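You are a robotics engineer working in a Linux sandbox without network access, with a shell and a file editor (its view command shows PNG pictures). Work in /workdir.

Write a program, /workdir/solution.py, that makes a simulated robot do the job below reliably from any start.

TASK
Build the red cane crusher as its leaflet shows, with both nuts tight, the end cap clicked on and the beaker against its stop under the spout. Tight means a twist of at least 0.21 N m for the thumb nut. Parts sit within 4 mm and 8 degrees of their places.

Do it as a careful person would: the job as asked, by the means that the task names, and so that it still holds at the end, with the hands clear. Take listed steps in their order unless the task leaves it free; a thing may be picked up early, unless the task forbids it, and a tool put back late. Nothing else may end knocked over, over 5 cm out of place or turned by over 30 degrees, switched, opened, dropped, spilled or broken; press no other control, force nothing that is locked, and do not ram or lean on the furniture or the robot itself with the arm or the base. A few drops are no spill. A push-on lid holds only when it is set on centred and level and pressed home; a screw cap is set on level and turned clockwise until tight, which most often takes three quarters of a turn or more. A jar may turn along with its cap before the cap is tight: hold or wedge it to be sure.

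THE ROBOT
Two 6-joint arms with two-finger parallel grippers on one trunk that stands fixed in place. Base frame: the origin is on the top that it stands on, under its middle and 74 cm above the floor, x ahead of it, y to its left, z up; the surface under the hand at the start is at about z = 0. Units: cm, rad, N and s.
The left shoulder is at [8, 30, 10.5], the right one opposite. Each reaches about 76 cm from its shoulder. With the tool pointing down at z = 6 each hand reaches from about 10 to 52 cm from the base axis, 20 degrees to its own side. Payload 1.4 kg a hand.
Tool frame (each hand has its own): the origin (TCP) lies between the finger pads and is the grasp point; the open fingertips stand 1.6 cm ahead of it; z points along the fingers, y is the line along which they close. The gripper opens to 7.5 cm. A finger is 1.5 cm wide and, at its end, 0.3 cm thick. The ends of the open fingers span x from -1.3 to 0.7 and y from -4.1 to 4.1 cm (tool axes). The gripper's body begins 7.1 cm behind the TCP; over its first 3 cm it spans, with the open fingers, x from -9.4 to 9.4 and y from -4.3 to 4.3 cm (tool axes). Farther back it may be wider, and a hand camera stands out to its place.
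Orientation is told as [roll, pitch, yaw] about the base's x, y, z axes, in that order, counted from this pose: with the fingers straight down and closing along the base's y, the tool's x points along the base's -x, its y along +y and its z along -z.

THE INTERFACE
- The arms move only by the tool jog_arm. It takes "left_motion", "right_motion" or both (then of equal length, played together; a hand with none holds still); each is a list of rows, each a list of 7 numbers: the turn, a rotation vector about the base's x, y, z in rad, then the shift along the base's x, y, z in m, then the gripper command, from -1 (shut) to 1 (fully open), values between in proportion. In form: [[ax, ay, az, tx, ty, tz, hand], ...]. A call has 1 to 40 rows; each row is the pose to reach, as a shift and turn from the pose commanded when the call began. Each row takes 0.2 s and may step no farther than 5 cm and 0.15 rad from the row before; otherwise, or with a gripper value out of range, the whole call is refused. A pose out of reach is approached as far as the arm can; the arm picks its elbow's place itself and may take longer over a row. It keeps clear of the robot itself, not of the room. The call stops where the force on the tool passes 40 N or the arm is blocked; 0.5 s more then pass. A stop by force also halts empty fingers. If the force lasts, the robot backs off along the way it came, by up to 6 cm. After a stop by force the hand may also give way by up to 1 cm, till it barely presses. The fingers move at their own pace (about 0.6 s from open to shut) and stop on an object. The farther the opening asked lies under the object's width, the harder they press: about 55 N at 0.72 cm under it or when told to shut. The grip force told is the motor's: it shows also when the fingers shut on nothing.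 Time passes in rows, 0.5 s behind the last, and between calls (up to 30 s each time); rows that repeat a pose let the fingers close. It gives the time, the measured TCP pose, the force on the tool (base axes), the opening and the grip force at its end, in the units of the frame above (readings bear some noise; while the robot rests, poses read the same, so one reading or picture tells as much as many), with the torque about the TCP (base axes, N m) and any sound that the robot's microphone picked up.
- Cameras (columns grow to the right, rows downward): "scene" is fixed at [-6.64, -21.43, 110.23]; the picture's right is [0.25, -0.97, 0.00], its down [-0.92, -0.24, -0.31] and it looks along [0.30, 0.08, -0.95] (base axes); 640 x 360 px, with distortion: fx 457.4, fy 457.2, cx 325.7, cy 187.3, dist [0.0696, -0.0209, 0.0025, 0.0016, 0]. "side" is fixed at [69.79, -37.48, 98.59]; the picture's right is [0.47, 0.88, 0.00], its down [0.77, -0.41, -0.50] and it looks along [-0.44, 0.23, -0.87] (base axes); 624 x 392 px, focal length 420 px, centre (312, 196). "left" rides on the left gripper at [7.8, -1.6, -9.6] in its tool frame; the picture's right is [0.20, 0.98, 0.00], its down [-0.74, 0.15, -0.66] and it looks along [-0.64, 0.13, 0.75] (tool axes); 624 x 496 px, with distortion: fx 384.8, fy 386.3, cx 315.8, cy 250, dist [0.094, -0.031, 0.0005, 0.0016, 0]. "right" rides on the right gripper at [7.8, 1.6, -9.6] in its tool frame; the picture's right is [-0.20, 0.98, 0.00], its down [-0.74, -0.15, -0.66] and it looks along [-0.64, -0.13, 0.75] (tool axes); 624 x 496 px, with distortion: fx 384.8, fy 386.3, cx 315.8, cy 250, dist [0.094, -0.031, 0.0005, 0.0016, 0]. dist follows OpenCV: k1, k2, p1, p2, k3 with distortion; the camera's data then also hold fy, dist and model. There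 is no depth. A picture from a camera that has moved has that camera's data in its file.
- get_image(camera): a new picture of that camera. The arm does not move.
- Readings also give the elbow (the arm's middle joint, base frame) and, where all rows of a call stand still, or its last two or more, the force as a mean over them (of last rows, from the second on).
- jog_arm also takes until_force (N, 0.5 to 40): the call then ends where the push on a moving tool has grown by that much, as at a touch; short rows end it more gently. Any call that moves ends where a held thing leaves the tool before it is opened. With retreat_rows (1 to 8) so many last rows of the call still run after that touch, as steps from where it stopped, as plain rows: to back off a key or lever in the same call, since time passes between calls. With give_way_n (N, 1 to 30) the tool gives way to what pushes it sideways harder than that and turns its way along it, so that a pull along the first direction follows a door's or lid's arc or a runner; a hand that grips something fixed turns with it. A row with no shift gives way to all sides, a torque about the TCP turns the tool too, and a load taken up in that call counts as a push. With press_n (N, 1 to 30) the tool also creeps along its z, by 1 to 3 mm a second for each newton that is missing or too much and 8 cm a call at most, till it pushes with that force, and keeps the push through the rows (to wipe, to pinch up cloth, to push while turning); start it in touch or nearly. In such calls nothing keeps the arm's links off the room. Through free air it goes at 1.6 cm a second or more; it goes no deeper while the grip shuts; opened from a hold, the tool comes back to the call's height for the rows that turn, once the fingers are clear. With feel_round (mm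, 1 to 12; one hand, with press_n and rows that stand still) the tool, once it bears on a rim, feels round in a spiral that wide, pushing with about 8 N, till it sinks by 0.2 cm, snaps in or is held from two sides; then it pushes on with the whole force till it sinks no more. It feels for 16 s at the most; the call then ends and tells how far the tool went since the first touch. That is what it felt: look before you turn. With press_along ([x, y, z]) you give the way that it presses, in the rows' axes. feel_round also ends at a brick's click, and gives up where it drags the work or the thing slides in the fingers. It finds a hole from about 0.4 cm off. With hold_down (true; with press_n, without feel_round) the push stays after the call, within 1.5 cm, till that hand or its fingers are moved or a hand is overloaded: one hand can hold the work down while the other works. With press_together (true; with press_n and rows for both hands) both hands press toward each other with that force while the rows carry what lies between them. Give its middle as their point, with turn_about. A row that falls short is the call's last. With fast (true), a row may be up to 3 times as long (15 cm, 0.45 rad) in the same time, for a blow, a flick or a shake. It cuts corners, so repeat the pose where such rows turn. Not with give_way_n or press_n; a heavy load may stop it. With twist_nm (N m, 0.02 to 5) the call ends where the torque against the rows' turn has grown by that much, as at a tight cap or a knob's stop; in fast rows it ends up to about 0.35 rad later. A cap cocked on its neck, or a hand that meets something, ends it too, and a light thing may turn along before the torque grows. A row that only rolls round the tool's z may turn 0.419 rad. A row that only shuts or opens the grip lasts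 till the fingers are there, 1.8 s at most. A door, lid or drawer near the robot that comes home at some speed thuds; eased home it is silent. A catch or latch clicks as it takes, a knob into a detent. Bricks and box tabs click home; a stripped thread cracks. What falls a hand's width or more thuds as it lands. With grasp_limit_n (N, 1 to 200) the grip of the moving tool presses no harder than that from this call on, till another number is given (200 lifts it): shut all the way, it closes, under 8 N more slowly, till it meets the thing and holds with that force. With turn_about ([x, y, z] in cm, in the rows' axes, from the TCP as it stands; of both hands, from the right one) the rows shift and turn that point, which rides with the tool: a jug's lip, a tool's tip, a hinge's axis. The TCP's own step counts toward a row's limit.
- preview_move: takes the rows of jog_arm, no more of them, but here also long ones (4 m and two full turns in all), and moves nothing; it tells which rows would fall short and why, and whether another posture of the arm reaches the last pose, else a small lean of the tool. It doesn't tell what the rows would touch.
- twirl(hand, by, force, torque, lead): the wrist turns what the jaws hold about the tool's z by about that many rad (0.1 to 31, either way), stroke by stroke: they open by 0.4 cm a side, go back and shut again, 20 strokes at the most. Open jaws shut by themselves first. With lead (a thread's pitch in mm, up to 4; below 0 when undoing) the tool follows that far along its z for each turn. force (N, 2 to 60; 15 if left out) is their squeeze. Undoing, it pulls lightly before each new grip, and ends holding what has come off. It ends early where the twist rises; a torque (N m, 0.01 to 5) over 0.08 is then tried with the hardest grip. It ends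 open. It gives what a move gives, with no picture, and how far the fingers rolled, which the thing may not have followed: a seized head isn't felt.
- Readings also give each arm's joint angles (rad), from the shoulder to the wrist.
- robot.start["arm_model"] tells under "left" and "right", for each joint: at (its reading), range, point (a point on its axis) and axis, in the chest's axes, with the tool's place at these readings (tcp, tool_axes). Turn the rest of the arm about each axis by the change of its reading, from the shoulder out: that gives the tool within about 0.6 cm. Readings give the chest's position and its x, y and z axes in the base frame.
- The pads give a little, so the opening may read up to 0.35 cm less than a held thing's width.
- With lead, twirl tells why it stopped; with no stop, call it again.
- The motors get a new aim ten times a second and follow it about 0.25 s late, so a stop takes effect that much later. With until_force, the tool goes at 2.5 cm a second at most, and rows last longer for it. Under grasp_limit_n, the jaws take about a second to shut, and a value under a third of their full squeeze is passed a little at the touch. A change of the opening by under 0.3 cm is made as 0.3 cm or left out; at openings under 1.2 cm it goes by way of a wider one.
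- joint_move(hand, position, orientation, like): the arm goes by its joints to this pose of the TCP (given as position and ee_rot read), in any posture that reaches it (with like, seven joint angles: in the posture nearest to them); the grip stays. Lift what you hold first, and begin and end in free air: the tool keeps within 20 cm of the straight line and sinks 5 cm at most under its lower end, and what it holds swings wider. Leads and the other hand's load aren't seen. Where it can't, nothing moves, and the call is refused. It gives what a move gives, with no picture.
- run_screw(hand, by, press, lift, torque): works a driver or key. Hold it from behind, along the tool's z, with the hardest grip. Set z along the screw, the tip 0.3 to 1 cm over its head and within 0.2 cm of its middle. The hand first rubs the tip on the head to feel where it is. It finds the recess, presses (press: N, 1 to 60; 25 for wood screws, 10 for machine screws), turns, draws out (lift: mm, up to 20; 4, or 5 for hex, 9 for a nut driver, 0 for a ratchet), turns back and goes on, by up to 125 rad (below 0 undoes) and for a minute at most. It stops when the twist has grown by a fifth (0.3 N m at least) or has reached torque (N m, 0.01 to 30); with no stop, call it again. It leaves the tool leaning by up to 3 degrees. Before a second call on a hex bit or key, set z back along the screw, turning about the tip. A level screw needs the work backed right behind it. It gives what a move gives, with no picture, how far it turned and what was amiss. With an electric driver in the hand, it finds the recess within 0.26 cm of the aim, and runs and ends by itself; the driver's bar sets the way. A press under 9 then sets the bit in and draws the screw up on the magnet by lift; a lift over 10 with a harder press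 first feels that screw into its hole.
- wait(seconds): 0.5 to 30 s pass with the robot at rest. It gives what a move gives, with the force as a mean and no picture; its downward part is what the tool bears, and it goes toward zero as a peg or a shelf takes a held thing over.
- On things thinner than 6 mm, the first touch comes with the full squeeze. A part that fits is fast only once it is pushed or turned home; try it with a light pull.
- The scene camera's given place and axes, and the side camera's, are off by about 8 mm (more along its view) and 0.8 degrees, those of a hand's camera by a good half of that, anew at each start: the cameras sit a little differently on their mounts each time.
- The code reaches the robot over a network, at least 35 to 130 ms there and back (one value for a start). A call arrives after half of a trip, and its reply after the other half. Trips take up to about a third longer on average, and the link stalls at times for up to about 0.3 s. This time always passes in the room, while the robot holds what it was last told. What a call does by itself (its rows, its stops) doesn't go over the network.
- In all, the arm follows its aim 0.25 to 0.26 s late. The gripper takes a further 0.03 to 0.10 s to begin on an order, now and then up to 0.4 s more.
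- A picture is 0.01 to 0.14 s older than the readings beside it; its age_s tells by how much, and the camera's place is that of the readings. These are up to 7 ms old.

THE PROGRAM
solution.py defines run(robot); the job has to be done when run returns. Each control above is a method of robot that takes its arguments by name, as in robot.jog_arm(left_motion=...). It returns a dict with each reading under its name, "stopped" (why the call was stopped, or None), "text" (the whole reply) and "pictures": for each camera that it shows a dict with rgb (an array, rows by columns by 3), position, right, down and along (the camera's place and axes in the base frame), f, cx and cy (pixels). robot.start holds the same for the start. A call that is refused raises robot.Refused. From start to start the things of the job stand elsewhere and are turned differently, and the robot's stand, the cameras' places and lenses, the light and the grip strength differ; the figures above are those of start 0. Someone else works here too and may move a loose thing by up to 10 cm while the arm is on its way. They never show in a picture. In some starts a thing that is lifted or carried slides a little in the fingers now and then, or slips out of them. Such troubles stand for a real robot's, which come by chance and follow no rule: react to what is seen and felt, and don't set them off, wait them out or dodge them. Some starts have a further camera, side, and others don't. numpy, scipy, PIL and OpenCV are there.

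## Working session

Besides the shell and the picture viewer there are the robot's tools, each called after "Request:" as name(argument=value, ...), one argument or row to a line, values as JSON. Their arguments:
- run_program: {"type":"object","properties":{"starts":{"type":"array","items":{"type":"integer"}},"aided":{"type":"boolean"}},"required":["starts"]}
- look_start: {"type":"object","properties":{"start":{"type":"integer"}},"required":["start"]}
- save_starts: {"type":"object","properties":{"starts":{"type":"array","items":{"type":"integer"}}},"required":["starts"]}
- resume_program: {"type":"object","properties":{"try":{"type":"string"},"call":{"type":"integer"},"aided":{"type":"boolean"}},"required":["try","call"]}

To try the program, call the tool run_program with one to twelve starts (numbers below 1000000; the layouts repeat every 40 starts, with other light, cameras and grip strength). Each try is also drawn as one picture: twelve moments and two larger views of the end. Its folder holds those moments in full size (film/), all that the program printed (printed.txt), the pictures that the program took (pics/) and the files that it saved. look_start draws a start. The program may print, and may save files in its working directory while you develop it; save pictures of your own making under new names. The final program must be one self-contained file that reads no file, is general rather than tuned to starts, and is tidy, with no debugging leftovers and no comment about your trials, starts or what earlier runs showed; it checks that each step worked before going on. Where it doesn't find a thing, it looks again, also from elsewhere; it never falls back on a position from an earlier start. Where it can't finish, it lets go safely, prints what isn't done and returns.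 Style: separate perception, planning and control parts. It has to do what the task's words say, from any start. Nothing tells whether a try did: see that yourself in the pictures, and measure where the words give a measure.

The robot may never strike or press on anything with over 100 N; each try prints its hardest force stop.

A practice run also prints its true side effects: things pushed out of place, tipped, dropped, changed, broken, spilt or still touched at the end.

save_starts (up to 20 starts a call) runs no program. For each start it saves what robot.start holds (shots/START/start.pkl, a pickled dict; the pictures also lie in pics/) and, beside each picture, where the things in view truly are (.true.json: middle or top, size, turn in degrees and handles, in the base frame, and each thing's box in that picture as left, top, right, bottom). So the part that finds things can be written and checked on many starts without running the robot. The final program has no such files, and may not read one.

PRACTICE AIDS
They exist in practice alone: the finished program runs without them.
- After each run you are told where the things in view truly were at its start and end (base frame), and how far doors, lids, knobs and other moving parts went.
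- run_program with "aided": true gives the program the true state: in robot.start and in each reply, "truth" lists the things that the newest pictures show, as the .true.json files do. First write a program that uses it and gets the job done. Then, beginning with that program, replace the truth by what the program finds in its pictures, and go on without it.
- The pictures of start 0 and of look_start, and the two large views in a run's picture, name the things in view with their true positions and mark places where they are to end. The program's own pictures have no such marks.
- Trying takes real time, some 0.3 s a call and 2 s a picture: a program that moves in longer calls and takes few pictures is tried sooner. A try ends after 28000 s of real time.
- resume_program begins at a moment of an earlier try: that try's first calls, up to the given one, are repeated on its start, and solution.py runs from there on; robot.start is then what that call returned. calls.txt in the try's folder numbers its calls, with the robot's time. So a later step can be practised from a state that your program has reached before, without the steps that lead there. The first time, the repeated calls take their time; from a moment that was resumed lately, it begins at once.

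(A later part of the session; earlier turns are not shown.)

```bash
cd /workdir && grep -l "left the tool" runs/*/log.txt | while read f; do d=$(dirname $f); grep "left the tool" $f | while read l; do n=$(echo "$l" | awk '{print $2}'); echo "$d $n $(echo "$l" | grep -o 'row [0-9]* ([a-z]*')"; done; done; sed -n '380,387p;1048,1055p' runs/026_start4/calls.txt | cut -c1-150; ls runs/026_start4 | grep -v -E "^(v[0-9]|ck_)"
```

```text
runs/014_start37 56 row 13 (left
row 13 (left
runs/015_start3 200 row 6 (right
row 6 (right
runs/022_start3 460 row 2 (left
row 2 (left
runs/026_start4 386 row 20 (left
runs/026_start4 the row 20 (left
runs/026_start4 1054 row 9 (right
runs/026_start4 the row 9 (right
380 777.4 s get_image
381 778.5 s jog_arm
382 780.3 s jog_arm
383 781.5 s jog_arm
384 781.6 s get_image
385 787.3 s jog_arm
386 792.0 s jog_arm
387 793.0 s jog_arm
1048 2234.4 s get_image
1049 2235.5 s jog_arm
1050 2236.9 s jog_arm
1051 2238.1 s jog_arm
1052 2238.2 s get_image
1053 2244.1 s jog_arm
1054 2247.0 s jog_arm
1055 2248.0 s jog_arm
calls.txt
film
film.png
keep
log.txt
meta.pkl
pics
printed.txt
scene.pkl
solution.py
```

```bash
cd /workdir; wc -l src/*.py; nproc
```

```text
   207 src/a_geom.py
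   156 src/b_arm.py
   248 src/c_shape.py
   294 src/d_sight.py
   147 src/e_calib.py
   451 src/f_find.py
   106 src/g_track.py
   201 src/h_path.py
   319 src/h_plan.py
   126 src/i_drive.py
   129 src/j_hands.py
   165 src/j_scout.py
   346 src/k_work.py
   125 src/l_build.py
  3020 total
2
```

```bash
cd /workdir; cp -r src bak/src_ctx10a; cat src/k_work.py src/l_build.py
```

```text
class Worker(Scout):
    """Takes parts up and sets them down, guided by the hands' cameras. `tried` is the hand that last set about such a
    thing, with its posture."""
    tried = None

    def sighted(self, part, picture, span, lying):
        """Corrects the pose of a part, lying or in the air, by a fresh picture. Tells how well the two then agree."""
        shape, screens, picture.frame.cov = part.kind.shape, self.scene.screens([part]), None
        steps = np.arange(-span, span + 0.01, 0.06)
        plane = np.eye(3) if lying else picture.frame.at[:3, :3]
        at = seek(shape, part.frame.world(), [picture], lattice(steps, steps, [0]) @ plane.T, screens)[1]
        flat = lying and abs(at[2, 2]) > 0.997
        cov = doubt(np.array([1, 1, 5] if flat else [4, 4, 5]) * DEG, (0.4, 0.4, 0.15 if lying else 0.4))
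        weight, fit, frame = refine(shape, at, [picture], screens, cov, (3, 3, 3, 2.5, 2, 1.6))
        log("sighted", part.kind.name, carry(frame.at, shape.middle) - part.middle(), round(weight), fit)
        if fit > 0.45:
            part.frame = frame
        return fit

    def take(self, leg, alone=True):
        """Shuts a hand on a part in a leg's hold. Unless it is `alone`, the other arm has to stay where it is."""
        part, hand, drive = leg.part, leg.hand, self.drive
        grasp = part.frame.world() @ leg.hold
        self.tried = hand, self.arms[hand].joints_for(grasp)
        opening, back = self.approach(hand, part, leg.grip, grasp)
        self.go(hand, self.arms[hand].joints_for(shifted(grasp, back)), opening, alone)
        for share, span in ((0.3, 1.0), (0.0, 0.3)):
            before = part.frame.world()
            if self.sighted(part, drive.picture(hand), span, alone) < 0.45 and not part.seat:
                raise Missed(f"the {part.kind.name} is not where it was")
            grasp = follows(part.kind, before, part.frame.world(), leg.grip.point) @ grasp
            drive.reach(hand, shifted(grasp, share * back))
        log("at grasp", step_between(drive.tool(hand), grasp)[3:])
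        self.close_on(hand, part, leg.grip)

    def pick(self, leg):
        shift = way_off(self.scene, leg.part)
        try:
            self.take(leg)
        except Missed:
            self.withdraw(leg.hand)
            self.forget(leg.part)
            raise
        self.drive.load[leg.hand] = leg.part.kind.mass
        self.drive.reach(leg.hand, shifted(self.drive.tool(leg.hand), shift))

    def hand_over(self, leg):
        """Passes a held part to the other hand, which takes it in a leg's hold."""
        drive, part, taker, giver = self.drive, leg.part, leg.hand, OTHER[leg.hand]
        self.check_hold(giver)
        holds = {giver: inverse(self.in_tool(giver)), taker: leg.hold}
        spaces = {hand: Space(self.arms[hand], self.riding(hand), self.scene.solids()) for hand in HANDS}
        self.go(giver, self.arms[giver].joints_for(meeting_pose(spaces, holds, self.rng) @ holds[giver]))
        self.check_hold(giver)
        at, riding = drive.tool(giver) @ self.in_tool(giver), self.held.pop(giver).frame
        part.loosen(at)
        self.scene.parts.append(part)
        try:
            self.take(leg, False)
        except Trouble:
            with contextlib.suppress(Trouble):
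                self.withdraw(taker)
            self.scene.parts.remove(part)
            part.frame, self.held[giver] = riding, part
            raise
        drive.load[taker] = part.kind.mass
        drive.relax(giver)
        drive.fingers(giver, FULL_OPENING)
        drive.reach(giver, drive.tool(giver) @ pose(-5 * Z))
        self.park(giver)

    def check_hold(self, hand, least=0.3):
        """Finds the held part's pose in the fingers; returns the picture that told it."""
        part = self.held[hand]
        if not self.holds(hand):
            raise Trouble(f"the {part.kind.name} has slipped from the fingers")
        picture = self.drive.picture(hand)
        if find_in_hand(part, picture, self.arms[hand].mount()) < least:
            raise Trouble(f"the {part.kind.name} has shifted in the fingers")
        return picture

    def put(self, hand, rests):
        """Sets the held part down on the table, in the first of the rests that the hand can take it to."""
        drive, arm, kind = self.drive, self.arms[hand], self.held[hand].kind
        self.check_hold(hand, -1.0)
        turns = np.zeros(1) if kind.fold == 1 else np.arange(72) * np.pi / 36
        for let_go, lying in rests:
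            with contextlib.suppress(Trouble):
                at = best_pose(arm, self.scene.solids(), self.in_tool(hand), drive.opening(hand), let_go @ spin(turns),
                               (0.1 * Z, 2.5 * Z))
                break
        else:
            raise Trouble(f"no place to set the {kind.name} down")
        tool = at @ inverse(self.in_tool(hand))
        self.tried = hand, arm.joints_for(tool)
        self.go(hand, arm.joints_for(shifted(tool, 2.5 * Z)))
        drive.reach(hand, shifted(tool, -0.25 * Z), 3.0)
        log("put", step_between(tool, drive.tool(hand))[3:])
        part = self.let_go(hand, 0.5)
        drive.play(hand, [drive.wish[hand]] * 4)
        part.frame.at = lying @ inverse(let_go) @ at if kind.fold == 1 else lying
        self.withdraw(hand)
        if not np.allclose(let_go, lying):
            self.forget(part)


class Fitting:
    """Brings the part that a hand holds into its seat, while the other hand's camera watches."""

    def __init__(self, worker, hand, seat):
        self.worker, self.hand, self.seat = worker, hand, seat
        self.drive, self.scene, self.arm, self.part = worker.drive, worker.scene, worker.arms[hand], worker.held[hand]
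        self.out = self.scene.base.frame.at[:3, :3] @ seat.out
        self.seated, self.watched = None, False

    def mesh_turn(self, at):
        """The least turn with which a gear in a pose meshes with the gear on the long shaft."""
        mate = next((part for part in self.scene.parts if part.kind is GEAR and part.seat
                     and part.seat.shaft is ROLL_SEATS[0]), None)
        if mate is None or self.seat.kind is not GEAR:
            return 0.0
        between = np.arctan2(*(at[:3, 3] - mate.middle())[1::-1])
        return wrap(2 * between - yaw_of(mate.frame.world()) - yaw_of(at) + np.pi / 12, np.pi / 6)

    def posture(self, distance):
        return self.arm.joints_for(shifted(self.seated, distance * self.out))

    def arrive(self):
        """Takes the part to where it waits before the first gate, and the other camera to a view of it."""
        worker, hand, seat = self.worker, self.hand, self.seat
        worker.check_hold(hand)
        turns = np.zeros(1) if seat.kind.fold == 1 else np.arange(96) * np.pi / 48
        poses = self.scene.base.frame.at @ pose(seat.place) @ spin(turns)
        poses = poses @ spin(np.array([self.mesh_turn(at) for at in poses]))
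        at = best_pose(self.arm, self.scene.solids(), worker.in_tool(hand), self.drive.opening(hand), poses,
                       way_in(self.scene, seat))
        self.seated = at @ inverse(worker.in_tool(hand))
        worker.tried = hand, self.posture(seat.gates[0])
        waiting = np.array([self.posture(seat.gates[0] + more) for more in (0.8, 1.1, 1.4, 1.7)])
        merits = worker.space(hand).clearance(waiting, 0.8) + 0.02 * np.arange(4) * (self.arm.room(waiting) > 0.04)
        worker.go(hand, waiting[merits.argmax()])
        self.watch(at)

    def watch(self, at):
        worker, hand, other, seat = self.worker, self.hand, OTHER[self.hand], self.seat
        postures = [self.drive.joints(hand), self.posture(seat.gates[0] / 2), self.posture(seat.drop)]
        middles, radii = (np.concatenate(each) for each in zip(*[worker.balls(hand, q) for q in postures]))
        space = Space(worker.arms[other], hand_balls(other, FULL_OPENING), self.scene.solids(), (middles, radii))
        places = [(x, 0, 0) for x, _ in STUDS] if seat.kind is PLATE else heading(np.arange(4) * np.pi / 2) * 0.7
        points = np.concatenate([carry(at, places) + (gate + more) * self.out
                                 for gate, more in ((seat.gates[0], 0.8), (seat.gates[0], 0.0), (seat.gates[-1], 0.0))])
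        eye = carry(self.drive.tool(hand), self.arm.mount()[:3, 3])
        for q in side_views(space, self.drive.lenses[other], self.drive.balls(hand), points, eye, self.scene.screens(),
                            self.drive.joints(other), worker.rng):
            with contextlib.suppress(Trouble):
                if travel_between(q, self.drive.joints(other)) > 0.02:
                    worker.go(other, q, FULL_OPENING, tidy=False)
                self.watched = True
                return
        worker.make_room(hand, postures)

    def measure(self, gate):
        """Finds in fresh pictures the tool's pose, as the arm's model has it, in which the part is seated."""
        part, seat, base = self.part, self.seat, self.scene.base
        pictures = [self.worker.check_hold(self.hand)]
        if self.watched:
            pictures.append(self.drive.picture(OTHER[self.hand]))
        modelled = pictures[0].frame.at
        if find_crusher(self.scene, pictures, part)[base][0] < 0.3:
            raise Trouble("the crusher is not where it was")
        into_model = modelled @ inverse(pictures[0].frame.at)
        goal = base.frame.at @ pose(seat.place)
        if seat.shaft and gate == seat.gates[0]:
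            top = seat.place[2] + gate - seat.shaft.place[2]
            goal = shifted(goal, (carry(self.scene.fitted(seat.shaft).frame.world(), top * Z) - goal[:3, 3]) * [1, 1, 0])
        at = inverse(goal) @ part.frame.world()
        log("off", at[:3, 3], "tilt", at[:2, 2] / DEG, "yaw", yaw_of(at) / DEG)
        move = follows(part.kind, part.frame.world(), goal, (0, 0, 0))
        move = turn_about(goal[:3, 3], rot_about(Z, self.mesh_turn(move @ part.frame.world()))) @ move
        self.seated = into_model @ move @ inverse(into_model) @ self.drive.tool(self.hand)

    def offset(self):
        """How far the part has still to go along its way, and its shift across the way."""
        origin = self.worker.in_tool(self.hand)[:3, 3]
        offset = carry(self.drive.tool(self.hand), origin) - carry(self.seated, origin)
        return offset @ self.out, offset - (offset @ self.out) * self.out

    def slide(self, distance):
        """Moves the part on to a distance from its seat, a short way at a time, till something stops it."""
        while True:
            aim = max(distance, self.offset()[0] - 1.8)
            self.drive.reach(self.hand, shifted(self.seated, aim * self.out), 3.5)
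            log("slide", aim, *self.offset(), self.drive.readings[self.hand + "_ft_force"])
            if aim == distance or self.offset()[0] > aim + 1.0:
                return

    def enter(self, gate):
        """Gets the part past one of its seat's gates."""
        drive, hand, seat, trim = self.drive, self.hand, self.seat, np.zeros(3)
        first = gate == seat.gates[0]
        if not first:
            self.slide(gate + 0.5)
        for attempt in range(12):
            if attempt % 2 == 0 and (first or attempt or seat.kind in (GEAR, PLATE)):
                self.measure(gate)
            top = next((h for h in (1.2, 0.9, 0.6) if self.arm.room(self.posture(gate + h)) > 0.02), 0.4)
            top, low = gate + min(top, 1.2 if first else 0.6), max(gate - 0.7, seat.drop - 0.2)
            up = drive.line(hand, shifted(self.seated, trim + top * self.out), step=0.7)
            down = drive.line(hand, shifted(self.seated, trim + low * self.out), self.arm.tool(up[-1]), 0.5)
            drive.play(hand, [*up, up[-1], *down])
            if gate - 0.35 <= self.offset()[0] < gate - 0.05:
                drive.reach(hand, shifted(self.seated, trim + (low - 0.35) * self.out), 2.5)
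            left, aside = self.offset()
            log("peck", gate, left, aside, drive.readings[hand + "_ft_force"], drive.opening(hand))
            if left < gate - 0.35:
                return
            trim -= 0.5 * aside
        raise Trouble(f"the {seat.kind.name} does not go in")

    def insert(self):
        """Brings the part into its seat and lets it go. If it does not go in, it is drawn back."""
        worker, seat = self.worker, self.seat
        self.arrive()
        self.drive.sounds.clear()
        try:
            for gate in seat.gates:
                self.enter(gate)
            self.slide(seat.drop - 0.25)
            if seat.kind is CAP:
                self.press()
        except Trouble as trouble:
            log("  in fitting:", trouble)
            if worker.holds(self.hand):
                self.drive.push[self.hand] = np.zeros(3)
                self.drive.reach(self.hand, shifted(self.seated, (seat.gates[0] + 0.8) * self.out), 3.5)
                raise
        worker.let_go(self.hand).sit(seat, self.scene.base)
        worker.withdraw(self.hand)

    def press(self):
        """Pushes the part home, harder and harder, till it snaps."""
        drive, hand = self.drive, self.hand
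        for force in range(6, 52, 3):
            if {"snap", "click"} & {*drive.sounds}:
                return
            drive.push[hand] = -force * self.out
            drive.play(hand, [self.posture(0.0)] * 3)
            log("press", force, *self.offset(), drive.readings[hand + "_ft_force"], drive.sounds)
        raise Trouble(f"the {self.seat.kind.name} does not snap on")


class Screwing:
    """Turns a thumb nut down its stud, stroke by stroke, with a leaning hand."""
    OPEN, TWIST = 4.1, 0.42

    def __init__(self, worker, nut):
        self.worker, self.drive, self.scene, self.nut = worker, worker.drive, worker.scene, nut
        self.at = self.scene.base.frame.at @ pose((*nut.seat.place[:2], PLATE_TOP + 0.2))
        solids = self.scene.solids([nut])
        plans = {hand: longest_stroke(Space(worker.arms[hand], hand_balls(hand, self.OPEN), solids), self.at)
                 for hand in HANDS}
        self.hand = min(plans, key=lambda hand: plans[hand][0])
        self.tools = plans[self.hand][1]
        if self.tools is None:
            raise Trouble("no hand can turn the thumb nut")
        self.arm = worker.arms[self.hand]
        log("stroke", self.hand, 7.5 * (len(self.tools) - 1), np.arccos(-self.tools[0][2, 2]) / DEG, plans[self.hand][0])

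    def sight(self):
        """Finds the nut's height over the plate, and sets the stroke about the nut as the hand's camera sees it."""
        picture = self.drive.picture(self.hand)
        modelled, self.nut.frame.cov = picture.frame.at, doubt(np.array([0.5, 0.5, 1]) * DEG, (0.03, 0.03, 0.3))
        find_crusher(self.scene, [picture])
        at = modelled @ inverse(picture.frame.at) @ self.scene.base.frame.at
        shift = carry(at, (*self.nut.seat.place[:2], PLATE_TOP + 0.2)) - self.at[:3, 3]
        self.at, self.tools = shifted(self.at, shift), shifted(self.tools, shift)
        log("nut", shift, self.nut.frame.at[2, 3] - PLATE_TOP)
        return self.nut.frame.at[2, 3] - PLATE_TOP

    def arrive(self):
        worker, grasp = self.worker, self.tools[len(self.tools) // 2]
        worker.tried = self.hand, self.arm.joints_for(grasp)
        worker.make_room(self.hand, self.arm.joints_for(self.tools))
        back = worker.approach(self.hand, self.nut, NUT.grips[0], grasp)[1]
        worker.go(self.hand, self.arm.joints_for(shifted(grasp, back)), self.OPEN)
        self.sight()
        self.drive.reach(self.hand, self.tools[len(self.tools) // 2])
        self.swing_back()

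    def postures(self, step):
        """The stroke's postures, a step of turn apart."""
        turns = -np.arange(0, (len(self.tools) - 1) * np.pi / 24, step)
        return self.arm.joints_for(turn_about(self.at[:3, 3], rot_about(Z, turns)) @ self.tools[0])

    def swing_back(self):
        """Opens the fingers and takes them back to the stroke's start."""
        self.drive.relax(self.hand)
        self.drive.fingers(self.hand, self.OPEN)
        postures = self.postures(7.5 * DEG)
        self.drive.play(self.hand, postures[travel_between(postures, self.drive.joints(self.hand)).argmin()::-1])

    def grip(self):
        self.drive.fingers(self.hand, 2.0)
        if not 2.4 < self.drive.opening(self.hand) < 3.2:
            self.drive.fingers(self.hand, self.OPEN)
            raise Trouble("the fingers did not get the thumb nut")

    def twist(self):
        return self.drive.readings[f"{self.hand}_moment"][2]

    def run_down(self):
        """Turns the nut till it bears on the plate. Returns the twist that the arm reads when the nut runs free."""
        free, height, turned = [0.05], self.sight(), 0.0
        for _ in range(90):
            self.grip()
            stopped = self.drive.play(self.hand, self.postures((6 if height > 0.25 else 3) * DEG), twist_nm=0.25)
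            free += [self.twist()] * (not stopped)
            self.swing_back()
            turned += len(self.tools) * np.pi / 24
            if stopped or turned > 2.5 * np.pi:
                before, height, turned = height, self.sight(), 0.0
                if stopped and height < 0.1:
                    return np.median(free)
                if not stopped and height > max(before - 0.04, 0.3):
                    break
        if height > THREAD - 0.15:
            self.nut.loosen(self.nut.frame.world())
        raise Trouble("the thumb nut does not run down its stud")

    def tighten(self):
        self.arrive()
        wanted = self.run_down() + self.TWIST
        for _ in range(4):
            self.grip()
            for posture in self.postures(2 * DEG):
                if self.drive.play(self.hand, [posture] * 2) or self.twist() > wanted:
                    break
            twist = self.twist()
            log("twist", twist, wanted)
            self.drive.relax(self.hand)
            self.drive.fingers(self.hand, self.OPEN)
            if twist > wanted:
                self.nut.frame.at, self.nut.frame.cov = pose((*self.nut.seat.place[:2], PLATE_TOP)), doubt(0.01, 0.03)
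                return
            self.swing_back()
        raise Trouble("the thumb nut does not get tight")


# ======================================================================================================================
# Control: the job
# ======================================================================================================================

class Builder(Worker):
    """Works through the leaflet's steps, checks each, and sets right what goes wrong."""

    def __init__(self, robot):
        super().__init__(robot)
        self.done, self.leg, self.misses = 0, None, 0

    def build(self):
        self.survey()
        for seat in SEATS:
            self.persist(seat)
            self.done += 1

    def persist(self, seat, tries=10):
        for left in reversed(range(tries)):
            try:
                self.fill(seat)
                if seat.kind is NUT:
                    Screwing(self, self.scene.fitted(seat)).tighten()
                if seat.kind is CAP:
                    self.align_crank()
                break
            except Trouble as trouble:
                log("TROUBLE", trouble)
                if not left:
                    raise
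                self.recover()
        for arm in self.arms.values():
            arm.failed_in.clear()

    def fill(self, seat):
        """Gets a part into a seat, by way of the table where no one hold will do."""
        for _ in range(7):
            if self.scene.fitted(seat):
                return
            if not self.held:
                self.retrieve(seat.kind)
                leg = plan_leg(self.arms, self.scene, seat)
                log("LEG", SEATS.index(seat), leg.part.kind.name, leg.hand, leg.part.middle(), np.arctan2(-leg.hold[2, 0], -leg.hold[2, 2]) / DEG, leg.grip.point, leg.rest is not None, leg.effort)
                self.leg, self.misses = leg, 0
                self.pick(leg)
            (hand, part), = self.held.items()
            if self.misses > 1:
                self.put(hand, rests_for(self.scene, part))
            elif self.leg.rest:
                self.put(hand, [self.leg.rest])
            elif self.leg.then:
                log("PASS", self.leg.then.hand, self.leg.then.grip.point, np.arctan2(-self.leg.then.hold[2, 0], -self.leg.then.hold[2, 2]) / DEG)
                self.hand_over(self.leg.then)
                self.leg, self.misses = self.leg.then, 0
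            else:
                Fitting(self, hand, seat).insert()
                self.confirm(part)
        raise Trouble(f"the {seat.kind.name} does not get to its seat")

    def confirm(self, part):
        """Checks that a part sits in its seat. If it does not, it counts as loose or as lost."""
        scene, seat = self.scene, part.seat
        at = find_in_seat(scene, part, [self.drive.picture(hand) for hand in HANDS])
        if at is None or not sits_well(seat, at):
            self.check_base()
            part.sit(seat, scene.base)
            at = find_in_seat(scene, part, self.view(part, (17, 28), 3))
        if at is None:
            self.forget(part)
            raise Trouble(f"the {part.kind.name} is not to be seen in its seat")
        part.loosen(scene.base.frame.at @ at)
        if not sits_well(seat, at):
            raise Trouble(f"the {part.kind.name} does not sit well")
        part.sit(seat, scene.base, 0.25)

    def align_crank(self):
        """Turns the crank back if it no longer points as the leaflet shows."""
        scene, crank = self.scene, next(part for part in self.scene.parts if part.kind is CRANK)
        for _ in range(4):
            at, seat = find_in_seat(scene, crank, self.view(crank, (22, 34))), crank.seat
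            if at is not None and abs(yaw_of(at)) < 4 * DEG:
                return
            if at is not None:
                turn = np.clip(-yaw_of(at), -0.8, 0.8)
                turns = turn_about(carry(scene.base.frame.at, seat.place), rot_about(Z, np.linspace(0, turn, 20)))
                leg = Handling(self.arms, scene, crank).turning_leg(turns[[0, 10, -1]] @ crank.frame.world())
                self.take(leg)
                try:
                    self.drive.play(leg.hand, self.arms[leg.hand].joints_for(turns @ self.drive.tool(leg.hand)))
                finally:
                    self.let_go(leg.hand).sit(seat, scene.base, 0.25)
                self.withdraw(leg.hand)
        raise Trouble("the crank does not point as the leaflet shows")

    def recover(self):
        """Takes stock after a step that failed."""
        if self.tried:
            self.arms[self.tried[0]].failed_in.append(self.tried[1])
        self.tried, self.misses, self.floor = None, self.misses + 1, 0.0
        with contextlib.suppress(Trouble):
            for hand in HANDS:
                if hand in self.held and not self.holds(hand):
                    self.forget(self.let_go(hand))
                self.withdraw(hand)
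            self.check_base()

    def leave(self):
        """Sets down what is held and takes the hands clear."""
        for hand in HANDS:
            with contextlib.suppress(Trouble):
                if hand in self.held:
                    self.put(hand, rests_for(self.scene, self.held[hand]))
            with contextlib.suppress(Trouble):
                self.park(hand)


def run(robot):
    builder = Builder(robot)
    try:
        builder.build()
    except Trouble as trouble:
        print(f"Stopped: {trouble}. Not done:", ", ".join(seat.kind.name for seat in SEATS[builder.done:]))
    builder.leave()
```

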